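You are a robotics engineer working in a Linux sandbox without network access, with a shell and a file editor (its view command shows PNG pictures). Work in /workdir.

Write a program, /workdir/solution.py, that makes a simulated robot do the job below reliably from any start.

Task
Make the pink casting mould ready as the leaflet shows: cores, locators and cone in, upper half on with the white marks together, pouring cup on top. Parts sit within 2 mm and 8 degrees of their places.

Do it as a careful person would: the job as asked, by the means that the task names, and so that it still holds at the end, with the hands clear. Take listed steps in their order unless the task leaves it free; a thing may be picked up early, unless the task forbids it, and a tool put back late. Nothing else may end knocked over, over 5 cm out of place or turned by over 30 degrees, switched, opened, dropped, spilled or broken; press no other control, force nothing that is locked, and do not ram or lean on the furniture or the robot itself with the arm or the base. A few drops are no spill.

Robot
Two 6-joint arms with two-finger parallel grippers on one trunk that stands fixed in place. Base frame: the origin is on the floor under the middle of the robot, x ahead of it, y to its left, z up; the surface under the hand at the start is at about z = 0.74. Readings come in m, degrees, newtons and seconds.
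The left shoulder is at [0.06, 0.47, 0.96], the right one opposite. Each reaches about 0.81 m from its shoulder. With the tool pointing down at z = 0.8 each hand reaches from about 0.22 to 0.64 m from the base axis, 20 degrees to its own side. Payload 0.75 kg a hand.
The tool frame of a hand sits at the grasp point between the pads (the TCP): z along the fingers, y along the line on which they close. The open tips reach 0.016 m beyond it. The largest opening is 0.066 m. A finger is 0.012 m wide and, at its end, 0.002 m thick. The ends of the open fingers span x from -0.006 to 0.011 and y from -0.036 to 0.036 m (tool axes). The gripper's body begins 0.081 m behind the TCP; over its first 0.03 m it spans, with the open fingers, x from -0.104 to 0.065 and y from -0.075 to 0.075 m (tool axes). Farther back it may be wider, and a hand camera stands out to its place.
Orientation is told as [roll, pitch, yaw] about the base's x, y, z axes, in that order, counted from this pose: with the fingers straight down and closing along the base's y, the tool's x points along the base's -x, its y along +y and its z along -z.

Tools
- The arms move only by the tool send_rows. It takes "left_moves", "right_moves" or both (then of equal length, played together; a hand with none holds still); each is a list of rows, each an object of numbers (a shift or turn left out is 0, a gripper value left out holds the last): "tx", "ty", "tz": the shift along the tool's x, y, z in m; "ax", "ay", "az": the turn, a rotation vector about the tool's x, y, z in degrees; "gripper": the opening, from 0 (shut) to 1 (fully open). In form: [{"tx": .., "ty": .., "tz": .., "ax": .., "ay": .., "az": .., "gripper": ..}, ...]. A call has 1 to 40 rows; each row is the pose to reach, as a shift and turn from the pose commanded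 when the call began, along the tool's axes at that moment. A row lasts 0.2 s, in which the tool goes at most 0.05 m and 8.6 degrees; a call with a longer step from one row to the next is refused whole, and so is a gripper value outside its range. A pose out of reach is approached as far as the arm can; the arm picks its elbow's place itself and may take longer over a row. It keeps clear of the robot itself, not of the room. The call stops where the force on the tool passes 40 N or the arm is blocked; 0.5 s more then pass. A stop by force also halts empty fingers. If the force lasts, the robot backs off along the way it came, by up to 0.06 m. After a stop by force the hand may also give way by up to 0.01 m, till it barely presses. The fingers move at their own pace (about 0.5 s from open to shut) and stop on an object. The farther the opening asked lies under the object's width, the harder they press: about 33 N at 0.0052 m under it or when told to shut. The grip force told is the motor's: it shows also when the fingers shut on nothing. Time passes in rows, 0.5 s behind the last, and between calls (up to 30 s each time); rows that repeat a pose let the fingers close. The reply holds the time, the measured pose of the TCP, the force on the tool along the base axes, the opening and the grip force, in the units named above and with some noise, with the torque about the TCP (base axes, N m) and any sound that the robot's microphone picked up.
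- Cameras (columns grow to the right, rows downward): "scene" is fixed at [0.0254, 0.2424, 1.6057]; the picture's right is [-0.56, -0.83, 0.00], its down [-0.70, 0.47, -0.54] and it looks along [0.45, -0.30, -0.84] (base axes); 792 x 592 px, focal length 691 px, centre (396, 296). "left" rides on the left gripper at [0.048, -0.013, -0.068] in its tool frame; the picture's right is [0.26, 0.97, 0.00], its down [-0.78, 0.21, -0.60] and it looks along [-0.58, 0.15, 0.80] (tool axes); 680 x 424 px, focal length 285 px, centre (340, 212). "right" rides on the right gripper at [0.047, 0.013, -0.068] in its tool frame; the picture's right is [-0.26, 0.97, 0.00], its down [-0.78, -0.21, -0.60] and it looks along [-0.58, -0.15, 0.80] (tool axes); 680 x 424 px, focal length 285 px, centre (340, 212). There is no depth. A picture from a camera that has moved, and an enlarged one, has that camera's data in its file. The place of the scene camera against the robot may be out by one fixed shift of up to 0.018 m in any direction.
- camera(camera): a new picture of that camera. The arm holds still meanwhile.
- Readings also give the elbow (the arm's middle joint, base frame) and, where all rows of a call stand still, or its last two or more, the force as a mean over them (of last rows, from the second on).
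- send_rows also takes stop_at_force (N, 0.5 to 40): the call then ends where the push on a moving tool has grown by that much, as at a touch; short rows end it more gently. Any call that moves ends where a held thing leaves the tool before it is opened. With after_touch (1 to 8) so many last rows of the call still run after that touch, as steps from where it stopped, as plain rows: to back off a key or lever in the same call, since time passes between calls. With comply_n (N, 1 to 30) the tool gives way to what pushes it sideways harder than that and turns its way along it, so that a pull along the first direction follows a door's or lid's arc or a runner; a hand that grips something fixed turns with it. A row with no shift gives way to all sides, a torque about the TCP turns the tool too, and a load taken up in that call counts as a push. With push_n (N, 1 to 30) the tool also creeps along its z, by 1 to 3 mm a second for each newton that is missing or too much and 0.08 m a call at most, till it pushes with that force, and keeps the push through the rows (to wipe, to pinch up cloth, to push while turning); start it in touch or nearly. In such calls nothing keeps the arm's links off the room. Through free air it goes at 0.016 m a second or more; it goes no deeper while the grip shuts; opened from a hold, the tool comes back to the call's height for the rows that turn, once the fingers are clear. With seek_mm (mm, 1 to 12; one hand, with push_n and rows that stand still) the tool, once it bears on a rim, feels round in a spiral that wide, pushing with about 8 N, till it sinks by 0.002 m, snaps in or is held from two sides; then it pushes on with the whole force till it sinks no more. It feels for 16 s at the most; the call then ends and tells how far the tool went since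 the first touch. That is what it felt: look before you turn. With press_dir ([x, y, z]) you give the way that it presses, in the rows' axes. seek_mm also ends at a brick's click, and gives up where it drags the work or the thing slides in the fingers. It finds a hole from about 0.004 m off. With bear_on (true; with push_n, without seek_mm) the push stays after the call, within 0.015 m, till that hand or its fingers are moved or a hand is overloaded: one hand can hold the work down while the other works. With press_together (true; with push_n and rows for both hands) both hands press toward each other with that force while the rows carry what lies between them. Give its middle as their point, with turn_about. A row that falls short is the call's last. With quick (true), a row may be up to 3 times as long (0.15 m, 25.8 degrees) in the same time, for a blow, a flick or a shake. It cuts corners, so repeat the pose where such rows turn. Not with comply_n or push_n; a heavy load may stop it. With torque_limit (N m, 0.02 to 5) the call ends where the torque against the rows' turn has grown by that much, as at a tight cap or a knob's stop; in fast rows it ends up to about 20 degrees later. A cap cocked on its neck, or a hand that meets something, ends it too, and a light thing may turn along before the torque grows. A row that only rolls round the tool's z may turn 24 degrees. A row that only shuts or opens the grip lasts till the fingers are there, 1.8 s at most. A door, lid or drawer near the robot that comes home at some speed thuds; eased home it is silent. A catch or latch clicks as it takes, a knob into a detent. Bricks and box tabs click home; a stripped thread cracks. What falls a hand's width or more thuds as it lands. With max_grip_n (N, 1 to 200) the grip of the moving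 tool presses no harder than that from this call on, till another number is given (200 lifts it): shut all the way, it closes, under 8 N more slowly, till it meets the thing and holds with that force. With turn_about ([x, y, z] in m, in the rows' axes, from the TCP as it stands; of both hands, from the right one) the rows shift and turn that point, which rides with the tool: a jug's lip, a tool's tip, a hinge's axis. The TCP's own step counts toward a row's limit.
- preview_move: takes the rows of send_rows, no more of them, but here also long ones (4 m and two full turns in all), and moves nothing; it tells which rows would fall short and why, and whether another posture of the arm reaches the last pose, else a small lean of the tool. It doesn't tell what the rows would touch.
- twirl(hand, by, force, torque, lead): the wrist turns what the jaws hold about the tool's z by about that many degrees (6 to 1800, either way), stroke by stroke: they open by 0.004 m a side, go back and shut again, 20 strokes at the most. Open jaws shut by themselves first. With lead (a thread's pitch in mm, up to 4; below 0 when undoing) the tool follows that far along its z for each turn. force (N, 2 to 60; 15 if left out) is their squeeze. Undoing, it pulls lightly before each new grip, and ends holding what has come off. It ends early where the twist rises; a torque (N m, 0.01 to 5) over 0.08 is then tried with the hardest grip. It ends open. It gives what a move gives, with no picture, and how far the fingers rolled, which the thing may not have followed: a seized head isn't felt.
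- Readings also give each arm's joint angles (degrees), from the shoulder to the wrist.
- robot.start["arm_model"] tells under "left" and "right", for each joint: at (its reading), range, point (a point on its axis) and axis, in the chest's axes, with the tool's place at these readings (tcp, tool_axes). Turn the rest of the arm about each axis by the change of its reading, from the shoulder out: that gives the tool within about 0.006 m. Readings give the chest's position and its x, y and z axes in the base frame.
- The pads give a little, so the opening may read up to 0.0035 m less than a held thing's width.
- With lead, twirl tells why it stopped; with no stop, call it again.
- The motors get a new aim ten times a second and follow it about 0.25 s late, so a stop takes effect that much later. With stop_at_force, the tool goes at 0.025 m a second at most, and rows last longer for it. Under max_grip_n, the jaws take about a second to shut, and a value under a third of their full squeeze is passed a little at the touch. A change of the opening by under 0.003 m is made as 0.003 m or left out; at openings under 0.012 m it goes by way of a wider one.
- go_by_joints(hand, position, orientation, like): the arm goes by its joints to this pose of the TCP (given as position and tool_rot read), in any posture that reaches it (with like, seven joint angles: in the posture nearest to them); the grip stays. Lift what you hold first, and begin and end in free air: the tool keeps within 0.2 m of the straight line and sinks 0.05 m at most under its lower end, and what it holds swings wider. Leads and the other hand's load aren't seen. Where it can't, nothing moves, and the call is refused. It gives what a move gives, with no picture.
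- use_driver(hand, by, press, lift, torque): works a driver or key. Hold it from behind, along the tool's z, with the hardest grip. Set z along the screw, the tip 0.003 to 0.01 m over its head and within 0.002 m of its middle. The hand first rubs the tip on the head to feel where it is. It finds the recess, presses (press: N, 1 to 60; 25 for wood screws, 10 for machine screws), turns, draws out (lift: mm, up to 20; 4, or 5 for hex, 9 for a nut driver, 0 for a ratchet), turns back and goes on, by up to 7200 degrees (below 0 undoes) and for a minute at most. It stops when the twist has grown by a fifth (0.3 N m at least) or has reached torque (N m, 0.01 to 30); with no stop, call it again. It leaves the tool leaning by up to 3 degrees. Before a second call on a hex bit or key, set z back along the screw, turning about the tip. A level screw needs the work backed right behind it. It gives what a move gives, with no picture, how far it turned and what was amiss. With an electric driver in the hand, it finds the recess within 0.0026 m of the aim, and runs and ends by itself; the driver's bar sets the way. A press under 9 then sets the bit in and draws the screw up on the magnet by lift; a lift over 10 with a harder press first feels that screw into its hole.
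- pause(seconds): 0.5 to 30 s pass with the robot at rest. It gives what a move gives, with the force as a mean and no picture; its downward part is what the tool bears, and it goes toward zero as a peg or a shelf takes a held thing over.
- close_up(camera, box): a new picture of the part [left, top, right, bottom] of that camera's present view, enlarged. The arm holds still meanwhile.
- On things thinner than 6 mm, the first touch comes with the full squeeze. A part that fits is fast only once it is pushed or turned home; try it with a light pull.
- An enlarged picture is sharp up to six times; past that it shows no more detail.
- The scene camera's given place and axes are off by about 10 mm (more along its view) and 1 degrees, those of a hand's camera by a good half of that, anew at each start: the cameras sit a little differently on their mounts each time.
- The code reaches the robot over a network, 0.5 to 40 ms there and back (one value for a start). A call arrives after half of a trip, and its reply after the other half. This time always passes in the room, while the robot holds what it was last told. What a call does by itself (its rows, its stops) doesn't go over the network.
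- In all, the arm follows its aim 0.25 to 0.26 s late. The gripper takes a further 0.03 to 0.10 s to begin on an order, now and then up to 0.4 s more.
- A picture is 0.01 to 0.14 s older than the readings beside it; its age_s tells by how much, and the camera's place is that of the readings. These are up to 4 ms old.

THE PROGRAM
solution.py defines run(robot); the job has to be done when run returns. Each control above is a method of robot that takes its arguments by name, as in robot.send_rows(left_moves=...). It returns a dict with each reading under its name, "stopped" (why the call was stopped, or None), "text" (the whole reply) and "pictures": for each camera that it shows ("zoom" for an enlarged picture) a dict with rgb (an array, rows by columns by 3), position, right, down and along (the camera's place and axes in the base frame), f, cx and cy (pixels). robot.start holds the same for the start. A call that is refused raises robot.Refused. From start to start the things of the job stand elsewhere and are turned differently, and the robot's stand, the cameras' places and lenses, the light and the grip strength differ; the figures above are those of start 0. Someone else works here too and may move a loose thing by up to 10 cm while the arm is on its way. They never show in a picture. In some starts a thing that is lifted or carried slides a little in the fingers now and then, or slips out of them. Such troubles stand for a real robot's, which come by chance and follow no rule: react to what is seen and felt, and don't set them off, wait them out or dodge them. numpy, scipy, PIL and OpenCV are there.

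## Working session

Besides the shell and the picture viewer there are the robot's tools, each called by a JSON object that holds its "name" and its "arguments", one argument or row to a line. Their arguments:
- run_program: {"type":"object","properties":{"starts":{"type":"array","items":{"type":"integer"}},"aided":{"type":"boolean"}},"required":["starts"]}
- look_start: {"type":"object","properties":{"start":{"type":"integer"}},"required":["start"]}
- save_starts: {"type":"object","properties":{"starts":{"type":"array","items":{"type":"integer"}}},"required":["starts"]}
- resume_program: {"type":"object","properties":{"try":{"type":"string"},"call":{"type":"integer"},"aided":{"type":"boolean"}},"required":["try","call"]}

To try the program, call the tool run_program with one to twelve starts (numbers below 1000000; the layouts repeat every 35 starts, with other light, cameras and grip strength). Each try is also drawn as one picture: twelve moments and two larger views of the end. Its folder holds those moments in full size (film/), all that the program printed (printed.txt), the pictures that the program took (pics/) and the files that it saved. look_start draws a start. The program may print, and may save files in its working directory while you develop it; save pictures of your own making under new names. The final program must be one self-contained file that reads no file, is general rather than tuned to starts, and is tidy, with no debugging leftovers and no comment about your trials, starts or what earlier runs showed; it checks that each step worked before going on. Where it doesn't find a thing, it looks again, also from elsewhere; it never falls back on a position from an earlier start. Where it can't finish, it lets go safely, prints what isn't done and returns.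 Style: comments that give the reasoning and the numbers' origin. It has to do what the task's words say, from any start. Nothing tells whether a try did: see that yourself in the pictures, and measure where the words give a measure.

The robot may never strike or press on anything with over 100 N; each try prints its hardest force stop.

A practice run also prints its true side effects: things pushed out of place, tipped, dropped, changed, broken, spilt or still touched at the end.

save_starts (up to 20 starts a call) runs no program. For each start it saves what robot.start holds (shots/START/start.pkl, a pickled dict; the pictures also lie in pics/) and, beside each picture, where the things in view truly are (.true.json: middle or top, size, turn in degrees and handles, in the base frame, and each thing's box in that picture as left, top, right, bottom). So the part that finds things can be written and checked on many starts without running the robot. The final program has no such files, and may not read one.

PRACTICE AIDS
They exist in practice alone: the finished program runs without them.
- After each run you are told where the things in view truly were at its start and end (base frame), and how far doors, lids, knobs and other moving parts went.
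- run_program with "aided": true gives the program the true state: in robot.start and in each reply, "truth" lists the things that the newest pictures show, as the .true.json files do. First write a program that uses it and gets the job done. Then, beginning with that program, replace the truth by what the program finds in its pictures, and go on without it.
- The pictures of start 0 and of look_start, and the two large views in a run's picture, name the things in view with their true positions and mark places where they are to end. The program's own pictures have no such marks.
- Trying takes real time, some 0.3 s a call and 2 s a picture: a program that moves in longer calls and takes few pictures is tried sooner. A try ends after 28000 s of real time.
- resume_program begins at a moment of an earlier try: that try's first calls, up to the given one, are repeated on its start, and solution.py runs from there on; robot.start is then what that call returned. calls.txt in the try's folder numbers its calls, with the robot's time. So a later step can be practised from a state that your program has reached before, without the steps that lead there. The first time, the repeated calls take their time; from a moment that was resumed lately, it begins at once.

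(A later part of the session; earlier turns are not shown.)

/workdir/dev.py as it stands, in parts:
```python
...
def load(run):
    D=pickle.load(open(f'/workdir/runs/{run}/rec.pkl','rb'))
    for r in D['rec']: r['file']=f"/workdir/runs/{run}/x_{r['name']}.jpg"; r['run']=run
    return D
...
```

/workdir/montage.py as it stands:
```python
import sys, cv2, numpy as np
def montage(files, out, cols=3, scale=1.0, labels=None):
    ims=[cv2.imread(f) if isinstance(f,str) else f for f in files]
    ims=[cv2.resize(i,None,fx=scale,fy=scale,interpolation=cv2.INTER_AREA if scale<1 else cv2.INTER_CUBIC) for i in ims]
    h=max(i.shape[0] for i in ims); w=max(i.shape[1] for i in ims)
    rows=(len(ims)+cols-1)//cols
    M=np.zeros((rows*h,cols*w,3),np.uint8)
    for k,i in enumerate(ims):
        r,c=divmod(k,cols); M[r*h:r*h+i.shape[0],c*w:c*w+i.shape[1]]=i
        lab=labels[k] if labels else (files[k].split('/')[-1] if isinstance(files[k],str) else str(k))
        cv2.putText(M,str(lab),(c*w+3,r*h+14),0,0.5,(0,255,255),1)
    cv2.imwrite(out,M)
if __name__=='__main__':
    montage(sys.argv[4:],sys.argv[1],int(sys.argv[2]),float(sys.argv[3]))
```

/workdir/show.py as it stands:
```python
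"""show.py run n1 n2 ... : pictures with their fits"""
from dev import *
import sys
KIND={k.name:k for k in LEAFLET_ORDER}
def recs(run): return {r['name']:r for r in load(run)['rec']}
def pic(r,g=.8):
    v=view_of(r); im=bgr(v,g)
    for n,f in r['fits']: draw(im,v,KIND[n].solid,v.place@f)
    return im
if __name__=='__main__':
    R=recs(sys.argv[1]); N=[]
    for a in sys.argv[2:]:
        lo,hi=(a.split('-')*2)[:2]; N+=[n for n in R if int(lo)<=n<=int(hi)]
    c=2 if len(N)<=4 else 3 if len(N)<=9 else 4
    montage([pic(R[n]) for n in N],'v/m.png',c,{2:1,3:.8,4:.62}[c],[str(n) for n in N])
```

View /workdir/v/m.png

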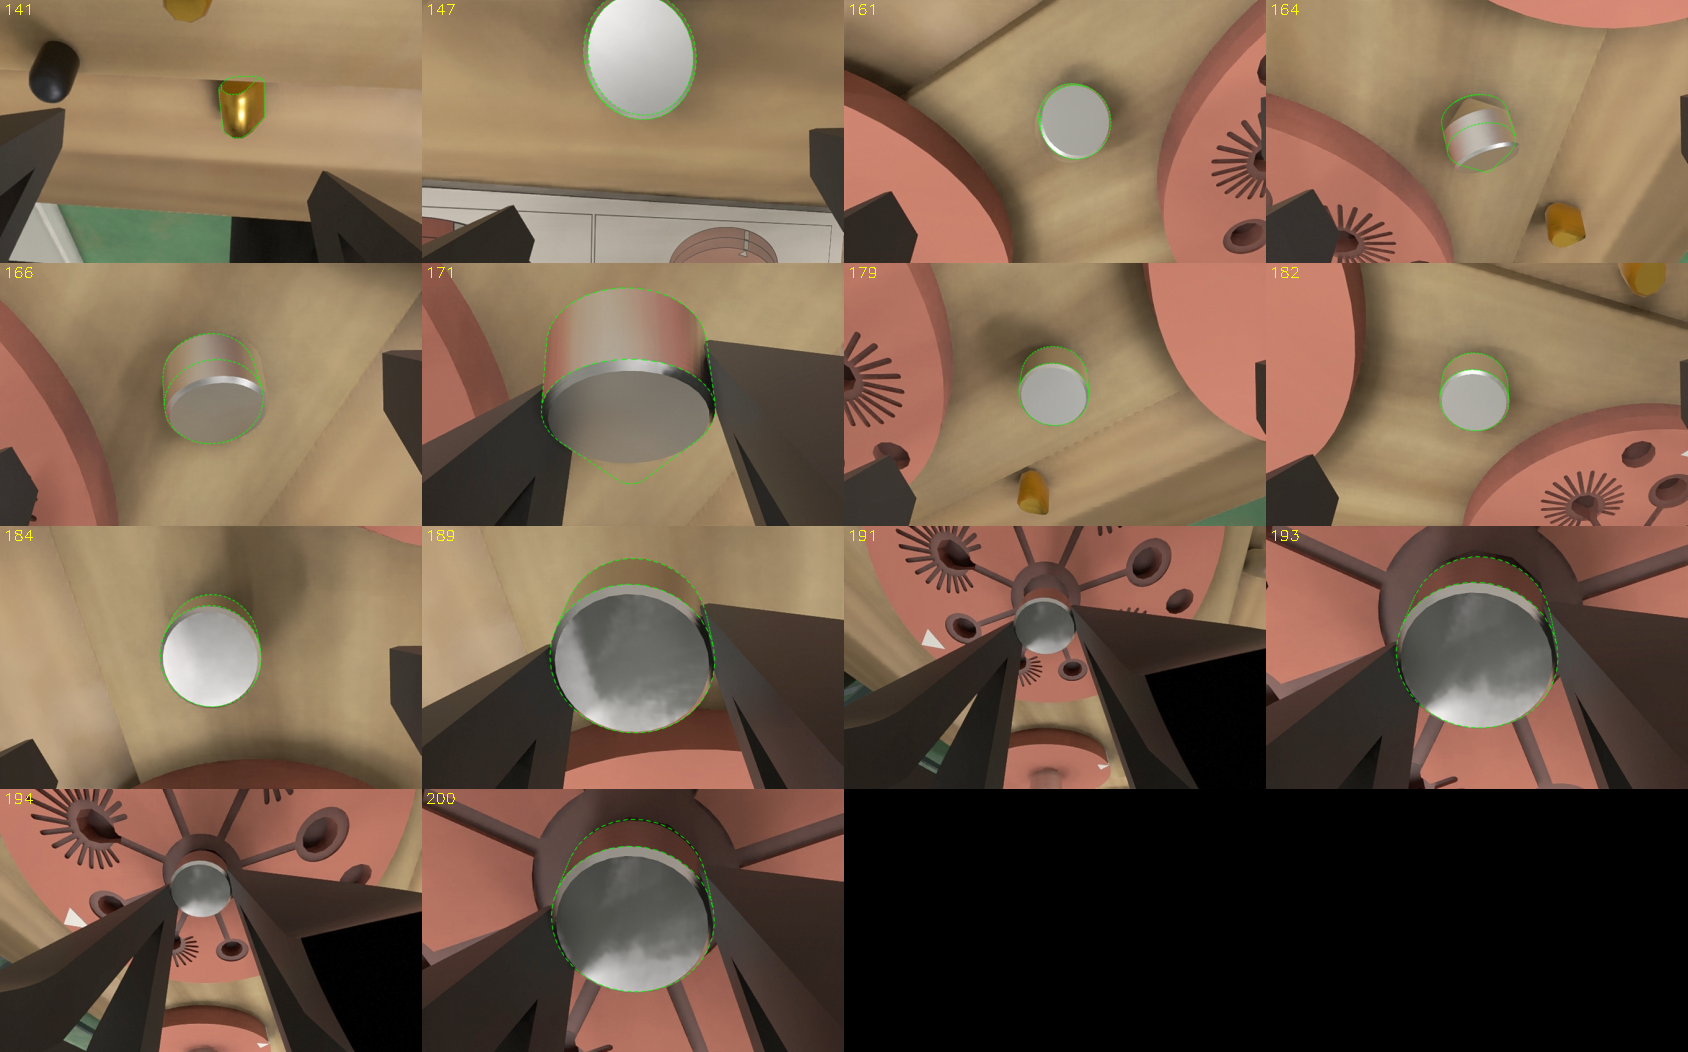

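```bash
cd /workdir && cat dev.py exp/rs.py; cat exp/dbg.py; ls exp
```

```text
from core import *
import pickle, glob, time, os
from montage import montage
np.set_printoptions(precision=2,suppress=True,linewidth=200)
def draw(im,view,solid,frame,col=(0,255,0)):
    pts,sp=solid.outline(carry(inverse(frame),view.eye[None])[0])
    for p,s in zip(pts,sp):
        a,b=view.pixels(carry(frame,np.array([p-s*.3,p+s*.3])))
        if max(abs(a).max(),abs(b).max())<5000: cv2.line(im,tuple((a*16).astype(int)),tuple((b*16).astype(int)),col,1,cv2.LINE_AA,4)
    return im
def bgr(view,g=1): return (255*(view.rgb[...,::-1]/255.)**g).astype(np.uint8).copy()
def given_place(p):
    U,_,V=np.linalg.svd(np.array([p['right'],p['down'],p['along']]).T); return frame_of(np.array(p['position'])*1000,U@V)
def load(run):
    D=pickle.load(open(f'/workdir/runs/{run}/rec.pkl','rb'))
    for r in D['rec']: r['file']=f"/workdir/runs/{run}/x_{r['name']}.jpg"; r['run']=run
    return D
def view_of(r):
    v=View(dict(r,rgb=cv2.imread(r['file'])[...,::-1].copy()),r['place'])
    if r.get('hand') is not None:
        for s in(-1,1): v.hide(carry(r['hand'],finger(s,r['gap'],75).reshape(-1,3)),.8*v.scale(origin(r['hand'])))
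    return v
RUNS=[os.path.basename(d) for d in sorted(glob.glob('/workdir/runs/009_*')+glob.glob('/workdir/runs/010_*'))]
def pairs(name=None):
    out=[]
    for run in RUNS:
        R=[r for r in load(run)['rec'] if 'thing' in r]
        for a,b in zip(R[::2],R[1::2]):
            if 'tilt' in a['thing'] and a['thing']['name'] in ([name] if name else ('drop core','round core','domed locator','spreader cone','upper mould half','pouring cup')): out.append((a,b))
    return out
def crop(im,w=300,h=300): H,W=im.shape[:2]; return im[H//2-h//2:H//2+h//2,W//2-w//2:W//2+w//2]
def final_views(run,first='sm'):
    D=load(run); cal=Calibration(); cal.state=D['cal']; out=[]
    for r in D['rec']:
        if r['name'][0] in first:
            r['hand']=cal.hand(r['side'],r['angles']); r['place']=r['hand']@D['mounts'][r['side']]
            v=view_of(r); v.rec=r; out.append(v)
    return D,cal,out
import re,glob,sys,numpy as np
rows=[]
for f in sorted(sum([glob.glob('runs/%s_*/log.txt'%a) for a in sys.argv[1:]],[])):
    for l in open(f):
        m=re.search(r'(\d+) +recognise ([a-z ]+) \[(.*?)\] lean (\d+) ([\d.]+) TRUE \[(.*?)\] t(\d+)',l)
        if m:
            e=np.array(m[6].split(),float); rows.append((m[2],float(m[5]),np.linalg.norm(e),int(m[4]),int(m[7]),f.split('/')[1],m[1],m[3]))
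for k in sorted({r[0] for r in rows}):
    R=[r for r in rows if r[0]==k]; good=sorted(r[1] for r in R if r[2]<6); print(k,len(good),'good lowest',good[:14])
    for r in sorted(R,key=lambda r:-r[1]):
        if r[2]>=6 and r[1]>.18: print('    %.2f err %.0f lean %d true %d %s %s [%s]'%r[1:])
import pickle, time, traceback, functools
np.set_printoptions(precision=1,suppress=True,linewidth=200)
REC=[]; MOVES=[]; G=dict(n=0,truth=[],off=np.zeros(3)); LOG=open('log.txt','w',buffering=1)
KN={'drop core':DROP,'round core':ROUND,'domed locator':LOCATOR,'spreader cone':CONE,'upper mould half':UPPER,'pouring cup':CUP}
def log(*a): print('%4d'%G['n'],*a,file=LOG)
def say(*a):
    log(*a); G['said']=G.get('said',0)+1
    if G['said']<8 or a[0].startswith(('END','Trace','OUT')): print(G['n'],' '.join(map(str,a))[:(900 if a[0].startswith('Trace') else 90)])
BUDGET=1100
class OutOfCalls(Exception): pass
class Spy:
    def __init__(s,r): s.r=r; s.start=r.start; s.Refused=r.Refused
    def __getattr__(s,n):
        f=getattr(s.r,n)
        def g(**k):
            try: r=f(**k)
            except s.r.Refused as e: say('REFUSED',n,e); raise
            G['n']+=1
            if G['n']>BUDGET: raise OutOfCalls()
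            if r.get('stopped'): (log if 'push_n' in k else say)('STOPPED',n,r['stopped'])
            extra=[l for l in r.get('text','').split('\n') if n in('send_rows','go_by_joints') and not l.startswith(('clock','left_','right_','chest','left joints allow','right joints allow')) and 'stops so far' not in l]
            if extra: log('TEXT',extra)
            if 'truth' in r and r.get('pictures'): G['truth']=r['truth']
            return r
        return g
def wrap(owner,name):
    def deco(f):
        old=getattr(owner,name) if owner else globals()[name]
        def new(*a,**k): return f(old,*a,**k)
        setattr(owner,name,new) if owner else globals().__setitem__(name,new)
    return deco
def true_of(part):
    T=[t for t in G['truth'] if KN.get(t['name']) is part.kind]
    for t in G['truth']:
        if t['name']=='lower mould half' and 'offset' not in G and G['job'].scene.bench.board is not None: G['offset']=origin(G['job'].scene.mould)-np.array(t['centre'])*1000-[0,0,10]
    if not T: return ''
    t=min(T,key=lambda t:length(np.array(t['centre'])*1000-part.middle))
    return 'TRUE %s t%s'%(np.array(t['centre'])*1000+G.get('offset',0)-part.middle,t['tilt'])
def desc(p): return '%s %s lean %.0f'%(p.kind.name,p.middle.round(),lean(p.frame))
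@wrap(Arm,'picture')
def _(old,s,*a):
    v=old(s,*a); n=G['n']; cv2.imwrite(f'x_{n}.jpg',v.rgb[...,::-1],[cv2.IMWRITE_JPEG_QUALITY,95,cv2.IMWRITE_JPEG_SAMPLING_FACTOR,cv2.IMWRITE_JPEG_SAMPLING_FACTOR_444])
    REC.append(dict(name=n,f=v.focal,cx=v.middle[0]+.5,cy=v.middle[1]+.5,place=v.place,hand=s.hand,gap=s.gap,side=s.side,angles=s.angles,truth=G['truth'],fits=[],mould=s.calibration.mould())); v.rec=REC[-1]; return v
@wrap(Arm,'follow')
def _(old,s,path,*a,**k):
    b=s.angles; old(s,path,*a,**k); MOVES.append(dict(n=G['n'],side=s.side,before=b,goal=path[-1],aim=s.aim,got=s.angles,way=s.way,load=s.load,force=s.reply[s.side+'_wrist_force'],free=k.get('free',True)))
@wrap(Arm,'restate_aim')
def _(old,s): (say if G['n']>2 and not G.get('seeking') else log)('restate',s.side,s.aim-s.angles); old(s)
@wrap(Arm,'find_mount')
def _(old,s): r=old(s); log('mount',s.side,'%.2f'%r[0],step_between(usual_mount(s.side),r[1])); return r
@wrap(Calibration,'learn')
def _(old,s,side,angles,m,sp):
    e=step_between(s.mould(),m); r=old(s,side,angles,m,sp); (log if r else say)('  learn',side,e,r); return r
@wrap(Scene,'sight_mould')
def _(old,s,a,v):
    r=old(s,a,v); v.rec['seen']=r if r is None else inverse(v.place)@r
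    if r is None: log('  mould not seen')
    return r
@wrap(Scene,'survey')
def _(old,s,p,*a):
    log('survey',len(p),a); old(s,p,*a); m={k.name:s.missing(k) for k in LEAFLET_ORDER if s.missing(k)}; (say if m else log)('missing',m)
    if 'scene' not in G: G['scene']=1; pickle.dump((s.calibration.state,s.bench.fixed.astype(np.float16),np.packbits(s.bench.bare),s.bench.board,[(p.kind.name,p.frame) for p in s.loose]),open('scene.pkl','wb'))
@wrap(Scene,'examine')
def _(old,s,p): log('examine',p); old(s,p)
@wrap(None,'recognise')
def _(old,P,p):
    r=old(P,p); log('  recognise',r[0] and desc(Part(*r[:2])),'%.2f'%r[2],r[0] and true_of(Part(*r[:2])))
    for q in P:
        if r[0]: q.view.rec['fits'].append((r[0].name,inverse(q.view.place)@r[1]))
    return r
@wrap(None,'fit_solid')
def _(old,solid,frame,views,*a):
    r=old(solid,frame,views,*a); G.setdefault('fits',[]).append((r,frame,views)); del G['fits'][:-3]; return r
def note_fit(kind,frame,view): view.rec['fits'].append((kind.name,inverse(view.place)@frame))
@wrap(Scene,'confirm')
def _(old,s,a,p):
    r=old(s,a,p); (f,sc),_,V=G['fits'][-1]; note_fit(p.kind,f,V[0]); (log if r else say)('  confirm',p.kind.name,'%.2f'%sc,r is not None,step_between(p.frame,f),true_of(Part(p.kind,f))); return r
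@wrap(Scene,'lose')
def _(old,s,p): (log if p.kind in(UPPER,CUP) else say)('LOSE',desc(p)); old(s,p)
@wrap(Job,'pick')
def _(old,s,p,h):
    log('PICK',desc(p),s.arm.side,'tilt %.0f'%(180-lean(h)),'camdown' if h[2,0]<0 else 'camup','roll %.0f'%np.degrees(np.arcsin(h[2,1])),'width %.1f'%s.width,'PINCH' if s.stages is None else ''); old(s,p,h); log('  gap',s.arm.gap)
@wrap(Job,'see_held')
def _(old,s,*a):
    b=s.held; r=old(s,*a); m=shift_to(b.kind.middle); note_fit(b.kind,s.arm.hand@s.held.frame,G['fits'][-1][2][0])
    log('  held %.2f %.2f %.2f'%tuple(x[0][1] for x in G['fits'][-3:]),step_between(b.frame@m,s.held.frame@m),'gap %.1f'%s.arm.gap,true_of(s.held.carried_by(s.arm.hand))); return r
@wrap(Job,'gripping')
def _(old,s):
    r=old(s)
    if not r: say('NO GRIP gap %.1f'%s.arm.gap)
    return r
@wrap(Job,'can_put')
def _(old,s,g):
    r=old(s,g)
    if not r: say('CANNOT PUT')
    return r
@wrap(Arm,'press')
def _(old,s,**k):
    a=s.hand; t=s.reply['clock']; G['seeking']=1; G['tries']+=.1 if 'seek_mm' in k else .01; old(s,**k); G['seeking']=0; log('  seek' if 'seek_mm' in k else '  push',step_between(a,s.hand),'dt %.0f'%(s.reply['clock']-t))
@wrap(Job,'lift')
def _(old,s,f):
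    a=s.arm.hand; n=G['n']; tq=gravity_torques(s.arm.side,s.arm.angles,s.arm.load)[1]; old(s,f)
    if s.arm.load or G['n']-n>1: log('  lift tq %.1f'%tq,step_between(a,s.arm.hand),G['n']-n)
@wrap(Job,'carry_over')
def _(old,s,g,h):
    old(s,g,h); log('  carried',step_between(s.hand_for(g,h),s.arm.hand),'tq %.1f'%gravity_torques(s.arm.side,s.arm.angles,s.arm.load)[1])
@wrap(Arm,'swing_in')
def _(old,s,foot,mouth):
    n=G['n']; a=carry(s.hand,foot[None])[0]-mouth; old(s,foot,mouth); log('  swing from',a,'calls',G['n']-n,'to',carry(s.hand,foot[None])[0]-mouth+[0,0,ENTRIES[G['job'].held.kind]-.5])
@wrap(Job,'enter')
def _(old,s,g):
    G['tries']+=1; b=s.held; r=old(s,g); T=true_of(s.held.carried_by(s.arm.hand))
    log('  down',r,step_between(g,s.arm.hand@b.frame)[:3],step_between(g,s.arm.hand@s.held.frame),s.arm.reply[s.arm.side+'_wrist_force'],T); return r
@wrap(None,'upper_half_under')
def _(old,V,neck):
    f,sc=old(V,neck); log('  upper',origin(f),'lean %.1f score %.2f'%(lean(f),sc),true_of(Part(UPPER,f)))
    for v in V: note_fit(UPPER,f,v)
    return f,sc
@wrap(Scene,'sight_closed_mould')
def _(old,s,v):
    m=s.mould; r=old(s,v); (f,sc)=max((x[0] for x in G['fits'][-2:] if x[2][0] is v),key=lambda x:x[1]); log('  closed %.2f'%sc,step_between(m,f)[:3]); note_fit(UPPER,f,v); return r
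@wrap(Scene,'inspect')
def _(old,s): log('inspect'); G['insp']=1; r=old(s); G['insp']=0; log('inspected',r,len(s.seated)); return r
@wrap(Job,'set_down')
def _(old,s,g): log('SET DOWN',desc(Part(s.held.kind,g)),'tilt %.0f'%(180-lean(s.hand_for(g,0)))); r=old(s,g); log('  at',step_between(g,r.frame)); return r
@wrap(Job,'set_aside')
def _(old,s): say('ASIDE',s.held.kind.name); return old(s)
@wrap(Job,'insert')
def _(old,s,seat):
    h=s.hand_for(s.scene.mould@seat,0); log('INSERT',s.held.kind.name,origin(seat),'tilt %.0f'%(180-lean(h)),'camdown' if h[2,0]<0 else 'camup'); G['tries']=0; k=s.held.kind; old(s,seat); G.setdefault('all',[]).append(k.name[0]+'%g'%G['tries'])
@wrap(Arm,'settle')
def _(old,s,h,*a): e=step_between(h,s.hand); n=G['n']; old(s,h,*a); log('  settle',e[:3],'->',step_between(h,s.hand),G['n']-n)
@wrap(None,'is_seated')
def _(old,p,V):
    r=old(p,V); (a,_,_),(b,_,_)=G['fits'][-2:]
    for v in V: note_fit(p.kind,a[0],v)
    (log if r or G.get('insp') else say)('  seated',p.kind.name,r,'%.2f %.2f'%(a[1],b[1]),'%.1f %.1f'%(p.misfit(a[0]),p.misfit(b[0])),true_of(p.carried_by(G['job'].scene.mould))); return r
@wrap(Job,'__init__')
def _(old,s,r): G['job']=s; old(s,r)
@wrap(None,'run')
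def _(old,robot):
    t=time.time(); c=time.process_time()
    try: old(Spy(robot))
    except OutOfCalls: say('OUT OF CALLS')
    except Exception: say(traceback.format_exc())
    pickle.dump(dict(rec=REC,moves=MOVES),open('rec.pkl','wb'))
    say('END %.0fs cpu %.0fs pics %d'%(time.time()-t,time.process_time()-c,len(REC)),*G.get('all',[]))
an1.py
an2.py
an3.py
an4.py
arm_model.py
base.py
bias.py
cmd.py
dbg.py
drag.py
e1.py
e2.py
e3.py
e4.py
e5.py
e6.py
e7.py
fin.py
ins1.py
jm.py
kin.py
ld.py
lift.py
loc1.py
mc.py
mv1.py
mv2.py
raw1.py
raw2.py
rec.py
rs.py
s19.py
s7.py
seat1.py
t_read.py
unused.py
up1.py
up2.py
```

```bash
cd /workdir && cat src/f_plan.py; grep -v TEXT runs/021_start58/log.txt | awk '$1>=480 && $1<=800' | cut -c1-170
```

```text
# ---------------------------------------------------------------------------
# Planning. A part goes from one pose to another if one arm can hold it in the
# same way at both. Where it can't go straight to its seat (it lies on its side,
# or only the other arm reaches the seat), it is set down and taken anew.
# ---------------------------------------------------------------------------

REGRASP_COST = 6.0


class Holds:
    """The ways to hold a kind of part: hand frames in the part's frame."""

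    def __init__(self, kind):
        yaws, pitches = grid(np.arange(0, 360, 10.0), np.arange(-180, 180, 5.0))
        hands = hand_frame([0, 0, kind.grip_height], yaws, pitches)
        self.costs = np.zeros(len(hands))
        if kind is UPPER:
            # The camera sees the white mark between the fingers up to 40 degrees to either side.
            self.costs = np.select([abs(pitches) > 40, abs(wrapped(yaws)) > 30], [np.inf, 1.5])
        # Holds of a round part that differ only in yaw are the same hold.
        self.groups = np.arange(len(hands)) if kind.keyed else np.arange(len(hands)) % 72
        self.on_tip = np.zeros(len(hands), bool)
        if kind is DROP:
            # Its facets lie flat on the pads at 10 and 30 degrees; beyond, a pad meets the tip.
            askew = abs(wrapped(2 * yaws)) / 2
            self.on_tip = askew > 30
            self.costs = np.select([self.on_tip, askew % 20 == 0], [2.0, 0.4], askew / 100)
            # Taken by its two ends it can be rolled to a side on which it is easier to take.
            sides, rolls = grid([-90.0, 90.0], np.arange(0, 360, 10.0))
            ends = shift(-1.5, 0, 11) @ about(Z, rolls) @ about(X, sides)
            hands = np.concatenate([hands, ends])
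            self.costs = np.r_[self.costs, np.zeros(len(ends))]
            self.on_tip = np.r_[self.on_tip, np.zeros(len(ends), bool)]
            self.groups = np.arange(len(hands))
        gripped = kind.solid.corners[kind.solid.corners[:, Z] > 30 * (kind is UPPER) - 1]
        across = carry(inverse(hands), gripped)[..., Y]
        self.widths = np.ptp(across, axis=1)
        # The tips reach 2.5 mm past the part's axis, so that the pads bear on it, not their ends.
        self.hands = hands @ shift(0, (across.max(1) + across.min(1)) / 2, 2.5)


HOLDS = {kind: Holds(kind) for kind in LEAFLET_ORDER}


def opening_for(width):
    """5.5 mm a side is well over the hand's miss, and still fits between the seated parts."""
    return np.minimum(width + 11, WIDEST_GAP)


def pose_costs(arm, hands, gap, ground, slack):
    """How awkward these poses of the hand are; infinite where out of reach or too near a thing."""
    tilts = 180 - lean(hands)
    costs = strain(arm.angles_for(hands), slack) + (tilts / 35)**2 + (hands[:, Z, Y] / 0.2)**2
    good = np.flatnonzero(np.isfinite(costs))
    costs[good] += strain(arm.angles_for(shift(z=35) @ hands[good]), min(slack, 0)) / 4
    points = hand_points(gap)
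    tips = points[:, Z] > -20
    for chunk in np.array_split(good, len(good) // 2000 + 1):
        placed = carry(hands[chunk], points)
        room = placed[..., Z] - ground.at(placed)
        body = room[:, ~tips].min(1, initial=99)
        blocked = (room[:, tips].min(1, initial=99) < slack / 2 - 1.5) | (body < 3 + slack)
        costs[chunk] += np.where(blocked, np.inf, ((22 - body).clip(0) / 10)**2)
    return costs


def overload(arm, kind, hands):
    """A cost for a heavy part far out: at about 11 N m the shoulder holds it but can't lift it."""
    if not kind.mass:
        return 0.0
    torque = gravity_torques(arm.side, arm.angles_for(hands), kind.mass)[..., 1]
    return ((torque - 10.3).clip(0) / 0.5)**2


def graded_costs(arm, hands, widths, ground, slack):
    """The pose costs for hands that are each opened for a grip of its own width."""
    costs, gaps = np.zeros(len(hands)), 2 * np.round(opening_for(widths) / 2)
    for gap in np.unique(gaps):
        costs[gaps == gap] = pose_costs(arm, hands[gaps == gap], gap, ground, slack)
    return costs


def hold_costs(arm, kind, frames, ground):
    """The cost of each hold at each of these poses of the part."""
    holds = HOLDS[kind]
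    up = frames[:, Z, :3]
    # Leaning more, the gripper's body or the lower finger would touch the bench.
    usable = ((up @ holds.hands[:, :3, Z].T < -np.cos(np.radians(53))) & np.isfinite(holds.costs)
              & (abs(up @ holds.hands[:, :3, Y].T) < np.sin(np.radians(22))))
    # A pad can take a drop core's tip only if that points well up from the table.
    usable &= ~holds.on_tip | (up[:, [X]] < -0.3) | (abs(up[:, [Z]]) > 0.9)
    which, how = np.nonzero(usable)
    costs = np.full(usable.shape, np.inf, np.float32)
    # 3 mm and degrees are kept in hand, as the part will not sit quite as planned.
    hands = frames[which] @ holds.hands[how]
    costs[which, how] = (graded_costs(arm, hands, holds.widths[how], ground, 3)
                         + overload(arm, kind, hands))
    return costs + holds.costs


def by_group(kind, costs):
    return costs if kind.keyed else costs.reshape(len(costs), -1, 72).min(1)


def variants(kind, frame):
    """The frames that describe the same pose; a round part is spun so that its y is level."""
    if not kind.keyed:
        frame = frame @ about(Z, heading(-frame[Z, :3]))
    return np.array([frame, kind.flipped(frame)] if kind.two_ended else [frame])


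def wariness(hands, tried):
    """A cost for poses of the hand that are like those of grips that have come to nothing."""
    costs = np.zeros(hands.shape[:-2])
    for hand in tried:
        # Scaled so that a turn of 20 degrees counts as much as a shift of 25 mm.
        costs += 2 * np.exp(-(((hands - hand) * [2, 2, 2, 0.04])**2).sum((-1, -2)))
    return costs


def plan_transfer(arms, kind, frame, seats, spots, ground, tried):
    """The first step of the cheapest way to one of the seats, or None.

    Gives the arm, the hand's pose, the grip's width, the part's frame as it is meant to be held,
    the poses at which to put it (the seats first) and the cost that is left from each.
    """
    starts = variants(kind, frame)
    hands = starts[:, None] @ HOLDS[kind].hands
    # An overload counts more where the part has to be lifted.
    takes = [hold_costs(arm, kind, starts, ground) + wariness(hands, tried)
             + 3 * overload(arm, kind, hands) for arm in arms]
    targets, left = np.array(seats), np.zeros(len(seats))
    puts = [by_group(kind, hold_costs(arm, kind, targets, ground)) for arm in arms]

    def onward():
        return [(put + left[:, None]).min(0) for put in puts]

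    def totals():
        return np.array([take + rest[HOLDS[kind].groups] for take, rest in zip(takes, onward())])

    # Ways with a stop are only worked out while they might be cheaper than the best so far.
    for number, (tip, spin) in enumerate(kind.rests):
        if totals().min() < REGRASP_COST * (2.5 if number else 1) or not len(spots):
            break
        yaws = np.arange(0, 360, 30.0) if tip or kind.keyed else np.zeros(1)
        spot, yaw = grid(np.arange(len(spots)), yaws)
        stages = kind.resting(spots[spot], yaw, tip, spin)
        puts = [np.vstack([put, by_group(kind, hold_costs(arm, kind, stages, ground))])
                for arm, put in zip(arms, puts)]
        targets, left = np.concatenate([targets, stages]), np.r_[left, np.full(len(stages), np.inf)]
        for _ in range(3):
            via = np.min([(put + rest).min(1) for put, rest in zip(puts, onward())], 0)
            left = np.minimum(left, via + REGRASP_COST)
    costs = totals()
    if not np.isfinite(costs.min()):
        return None
    arm, start, hold = np.unravel_index(costs.argmin(), costs.shape)
    return arms[arm], hands[start, hold], HOLDS[kind].widths[hold], starts[start], targets, left


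def plan_pinch(arms, kind, frame, ground, tried):
    """A hold, square or not, on a part that no proper one reaches: arm, hand and width, or None.

    It serves to bring the part nearer. At need it uses up the margins for ground and joints.
    """
    point = carry(frame, np.array([kind.middle if kind.two_ended else [0, 0, kind.grip_height]]))[0]
    yaws, pitches, rolls, aside, up = np.random.default_rng(len(tried)).uniform(-1, 1, (5, 60000))
    # Cubed, most of the rolls and shifts are slight; the largest still leave a pad on the part.
    hands = (shift(z=3 * abs(up**3)) @ hand_frame(point, 180 * yaws, 60 * pitches)
             @ about(X, 22 * rolls**3) @ shift(4 * aside**3))
    closing = hands[:, :3, Y]
    across = kind.solid.corners @ (closing @ frame[:3, :3]).T
    across += ((origin(frame) - origin(hands)) * closing).sum(1)
    widths = np.ptp(across, axis=0)
    hands = hands @ shift(0, (across.max(0) + across.min(0)) / 2, 2.5)
    extra = 4 * (abs(closing @ frame[:3, Z]) + up**6 + aside**6) + wariness(hands, tried)
    for slack in (2, -1, -4):
        costs = np.array([graded_costs(arm, hands, widths, ground, slack) + extra for arm in arms])
        costs[:, widths > WIDEST_GAP - 5] = np.inf
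        arm, best = np.unravel_index(costs.argmin(), costs.shape)
        if np.isfinite(costs[arm, best]):
            return arms[arm], hands[best], widths[best]
    return None


def put_costs(arm, hands, ground, slack=0):
    """The pose costs for a hand that puts a part down; it may lean up to 58 degrees for that."""
    usable = (lean(hands) > 122 + slack) & (abs(hands[:, Z, Y]) < np.sin(np.radians(28 - slack)))
    costs = np.full(len(hands), np.inf)
    costs[usable] = pose_costs(arm, hands[usable], opening_for(arm.gap), ground, slack)
    return costs + abs(arm.angles_for(hands) - arm.angles).max(1, initial=0) / 400


def plan_put(arm, kind, held, targets, left, ground):
    """The best target for the part as it truly sits in the hand: its number and pose, or None."""
    spins = about(Z, np.zeros(1) if kind.keyed else np.arange(0, 360, 5.0))
    which, spin = grid(np.flatnonzero(np.isfinite(left)), np.arange(len(spins)))
    frames = targets[which] @ spins[spin]
    hands = frames @ inverse(held)
    costs = put_costs(arm, hands, ground) + overload(arm, kind, hands) + left[which]
    if not np.isfinite(costs).any():
        return None
    return which[costs.argmin()], frames[costs.argmin()]
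 481   settle [ 0.3  0.2 -0.8] -> [ 0.3  0.2 -0.8  0.2  0.2 -0.1] 0
 483   lift tq 8.6 [-0.1  0.4 59.3 -0.   0.4  0.1] 1
 483   gap 43.7
 484   held 0.81 0.81 0.81 [ 0.4  0.1 -0.3 -0.3 -0.2 -0.5] gap 43.7 TRUE [ 0.  -1.2 -0. ] t0
 484 INSERT upper half [0. 0. 0.] tilt 15 camdown
 487   carried [ 2.3  2.1  2.4  0.6 -0.1 -0.5] tq 10.7
 489   held 0.75 0.75 0.75 [ 0.1 -0.1  4.1  0.2 -1.5 -2.5] gap 43.3 TRUE [0.  0.  0.5] t2
 491   swing from [1.4 0.8 4.6] calls 1 to [-0.1 -0.7  9.4]
 493   held 0.75 0.74 0.74 [ 0.  -0.   0.1  0.   0.1 -0. ] gap 43.3 TRUE [ 0.4 -0.4  0.6] t1
 493   down True [-0.2  0.   0.5] [-0.1  0.   0.4 -0.1  0.3  0.3] [-1.7, -2.9, -1.1] TRUE [ 0.4 -0.4  0.6] t1
 496 LOSE upper half [414. -63. 793.] lean 0
 501   upper [414.7 -62.3 771.7] lean 0.5 score 0.73 TRUE [ 0.2 -0.7  0.3] t0
 501 PICK pouring cup [480. 205. 775.] lean 0 left tilt 20 camup roll 0 width 52.0 
 505   confirm pouring cup 0.16 False [ 1.6 -6.  -0.1  0.   0.   0. ] TRUE [-27.9 -16.7   3.1] t90
 505 LOSE pouring cup [480. 205. 775.] lean 0
 505 examine [480.1 205.5 775. ]
 510   recognise pouring cup [461. 197. 741.] lean 80 0.14 TRUE [ -7.6 -14.3  36.7] t90
 510 survey 4 ()
 518 examine [446. 174. 762.]
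 522   recognise pouring cup [441. 180. 772.] lean 28 0.12 TRUE [12.4  2.4  5.6] t90
 522 examine [460. 184. 762.]
 527   recognise pouring cup [445. 180. 763.] lean 29 0.15 TRUE [ 8.9  2.8 14.6] t90
 527 examine [432. 184. 762.]
 532   recognise pouring cup [459. 184. 758.] lean 43 0.13 TRUE [-4.7 -1.3 19.9] t90
 532 examine [444. 156. 762.]
 536   recognise cone [444. 181. 752.] lean 88 0.18 TRUE [ -28.9 -244.    26.3] t0
 536 examine [474. 202. 762.]
 541   recognise locator [475. 201. 751.] lean 37 0.29 TRUE [ -90.7 -194.4   24.8] t0
 541 examine [446. 194. 762.]
 546   recognise pouring cup [446. 182. 760.] lean 2 0.14 TRUE [ 8.1  0.5 18.4] t90
 546 examine [430. 166. 762.]
 551   recognise pouring cup [449. 184. 760.] lean 25 0.14 TRUE [ 4.6 -1.6 18.4] t90
 551 examine [460. 164. 762.]
 556   recognise cone [448. 180. 757.] lean 90 0.15 TRUE [ -33.3 -243.3   20.9] t0
 556 examine [476. 178. 762.]
 560   recognise pouring cup [449. 178. 759.] lean 67 0.11 TRUE [ 4.4  4.4 19.2] t90
 560 examine [428. 148. 762.]
 565   recognise pouring cup [422. 159. 763.] lean 61 0.15 TRUE [31.8 23.8 15. ] t90
 565 missing {'pouring cup': 1}
 565 survey 12 (0.25,)
 592 examine [436. 180. 762.]
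 598   recognise pouring cup [443. 178. 763.] lean 5 0.16 TRUE [11.   4.8 15.1] t90
 598 examine [454. 180. 762.]
 602   recognise pouring cup [440. 176. 760.] lean 5 0.14 TRUE [13.6  6.8 18. ] t90
 602 examine [446. 164. 762.]
 607   recognise pouring cup [444. 170. 764.] lean 29 0.18 TRUE [ 9.6 12.9 14. ] t90
 607 examine [468. 190. 762.]
 612   recognise pouring cup [466. 198. 725.] lean 82 0.14 TRUE [-12.3 -15.   52.9] t90
 612 examine [452. 198. 762.]
 617   recognise pouring cup [458. 204. 731.] lean 63 0.16 TRUE [ -4.  -21.2  46.5] t90
 617 examine [474. 206. 762.]
 622   recognise pouring cup [470. 195. 717.] lean 3 0.20 TRUE [-16.5 -12.3  61. ] t90
 622 examine [434. 198. 762.]
 626   recognise pouring cup [442. 179. 763.] lean 4 0.17 TRUE [11.4  4.3 15. ] t90
 626 examine [428. 164. 762.]
 630   recognise pouring cup [456. 196. 765.] lean 64 0.18 TRUE [ -2.3 -12.8  12.6] t90
 630 examine [ 602. -280.  762.]
 635   recognise pouring cup [ 638. -264.  748.] lean 84 0.11 TRUE [-184.6  447.2   30.3] t90
 635 examine [ 600. -262.  762.]
 640   recognise pouring cup [ 626. -273.  746.] lean 79 0.09 TRUE [-171.8  456.3   32. ] t90
 640 examine [440. 148. 762.]
 646   recognise pouring cup [433. 170. 762.] lean 23 0.17 TRUE [20.5 13.  16.4] t90
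 646 examine [ 382. -490.  762.]
 652   recognise drop core [ 374. -525.  756.] lean 92 0.04 TRUE [  7.7 424.2  17.1] t0
 652 examine [720. 118. 762.]
 654 examine [464. 166. 762.]
 659   recognise pouring cup [455. 182. 755.] lean 3 0.12 TRUE [-1.5  1.3 23.1] t90
 659 examine [490. 200. 762.]
 663   recognise pouring cup [476. 209. 745.] lean 26 0.15 TRUE [-22.2 -26.   33. ] t90
 663 examine [420. 186. 762.]
 667   recognise pouring cup [441. 176. 763.] lean 6 0.20 TRUE [12.7  6.6 14.8] t90
 667 missing {'pouring cup': 1}
 667 survey 12 (0.18,)
 695 examine [436. 176. 762.]
 702   recognise pouring cup [442. 169. 763.] lean 25 0.15 TRUE [11.6 13.7 15.5] t90
 702 examine [452. 182. 762.]
 706   recognise pouring cup [439. 176. 765.] lean 4 0.14 TRUE [15.1  6.4 12.8] t90
 706 examine [474. 204. 762.]
 711   recognise pouring cup [485. 206. 734.] lean 23 0.14 TRUE [-30.9 -23.   43.6] t90
 711 examine [442. 160. 762.]
 716   recognise pouring cup [461. 185. 764.] lean 62 0.16 TRUE [-7.3 -2.2 14.4] t90
 716 examine [458. 198. 762.]
 721   recognise locator [457. 194. 762.] lean 87 0.26 TRUE [ -73.1 -187.    14. ] t0
 721 examine [710. 126. 762.]
 721 examine [430. 192. 762.]
 726   recognise pouring cup [440. 176. 763.] lean 8 0.16 TRUE [13.6  6.5 14.9] t90
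 726 examine [470. 184. 762.]
 730   recognise pouring cup [447. 182. 769.] lean 31 0.14 TRUE [7.  0.6 8.6] t90
 730 examine [670. 230. 762.]
 735   recognise pouring cup [691. 261. 755.] lean 62 0.06 TRUE [-237.3  -78.2   23.4] t90
 735 examine [682. 122. 762.]
 739   recognise pouring cup [667. 115. 749.] lean 67 0.06 TRUE [-213.    67.4   29.1] t90
 739 examine [424. 162. 762.]
 744   recognise pouring cup [441. 175. 762.] lean 4 0.18 TRUE [13.3  8.1 16. ] t90
 744 examine [780.  94. 762.]
 744 examine [746. 132. 762.]
 744 examine [722.  96. 762.]
 744 examine [418. 178. 762.]
 749   recognise pouring cup [449. 175. 762.] lean 8 0.14 TRUE [ 4.8  7.6 16. ] t90
 749 examine [458. 166. 762.]
 754   recognise pouring cup [438. 177. 766.] lean 7 0.13 TRUE [15.4  5.5 12.4] t90
 754 examine [728. 124. 762.]
 754 examine [596. 116. 762.]
 758   recognise pouring cup [614. 112. 753.] lean 62 0.09 TRUE [-160.2   71.    25. ] t90
 758 examine [ 486. -420.  762.]
 764   recognise drop core [ 493. -452.  762.] lean 95 0.03 TRUE [-41.2 355.5  10.8] t0
 764 examine [684. 220. 762.]
 770   recognise pouring cup [697. 258. 752.] lean 63 0.06 TRUE [-243.2  -75.    26.1] t90
 770 examine [436. 144. 762.]
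 775   recognise pouring cup [427. 161. 759.] lean 46 0.17 TRUE [26.7 21.7 19.3] t90
 775 examine [732. 176. 762.]
 775 examine [664. 126. 762.]
 779   recognise pouring cup [672. 115. 748.] lean 74 0.09 TRUE [-218.2   68.3   30.1] t90
 779 examine [440. 206. 762.]
 784   recognise pouring cup [460. 201. 739.] lean 39 0.14 TRUE [ -6.7 -18.5  38.7] t90
 784 examine [590. 100. 762.]
 789   recognise pouring cup [624.  98. 732.] lean 7 0.09 TRUE [-170.6   85.2   45.7] t90
 789 examine [756. 146. 762.]
 789 examine [728. 158. 762.]
 789 examine [ 602. -254.  762.]
 796   recognise pouring cup [ 638. -263.  738.] lean 62 0.08 TRUE [-184.2  446.2   39.7] t90
 796 examine [702. 154. 762.]
```

```bash
cd /workdir && grep -v TEXT runs/021_start58/log.txt | grep -n "pouring cup" | head -5; ./py show.py 021_start58 505-560; ./py - <<'E'
from dev import *
D=load('021_start58')
last=None
for r in D['rec']:
    for t in r['truth']:
        if t['name']=='pouring cup':
            s=(tuple(np.round(t['centre'],3)),t.get('tilt'))
            if s!=last: print(r['name'],t); last=s
E
```

```text
31: 101   recognise pouring cup [480. 205. 775.] lean 0 0.70 TRUE [0.7 0.3 0.1] t0
286: 501 PICK pouring cup [480. 205. 775.] lean 0 left tilt 20 camup roll 0 width 52.0 
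287: 505   confirm pouring cup 0.16 False [ 1.6 -6.  -0.1  0.   0.   0. ] TRUE [-27.9 -16.7   3.1] t90
288: 505 LOSE pouring cup [480. 205. 775.] lean 0
290: 510   recognise pouring cup [461. 197. 741.] lean 80 0.14 TRUE [ -7.6 -14.3  36.7] t90
3 {'name': 'pouring cup', 'centre': [0.484, 0.206, 0.775], 'size': [0.052, 0.052, 0.046], 'yaw': -89.0, 'tilt': 0, 'foot_top_z': [0.752, 0.798]}
339 {'name': 'pouring cup', 'centre': [0.455, 0.186, 0.778], 'size': [0.052, 0.052, 0.046], 'yaw': -61.0, 'tilt': 90, 'foot_top_z': [0.742, 0.814]}
436 {'name': 'pouring cup', 'centre': [0.456, 0.183, 0.778], 'size': [0.052, 0.052, 0.046], 'yaw': -62.0, 'tilt': 90, 'foot_top_z': [0.743, 0.813]}
466 {'name': 'pouring cup', 'centre': [0.457, 0.183, 0.778], 'size': [0.052, 0.052, 0.046], 'yaw': -62.0, 'tilt': 90, 'foot_top_z': [0.743, 0.813]}
```

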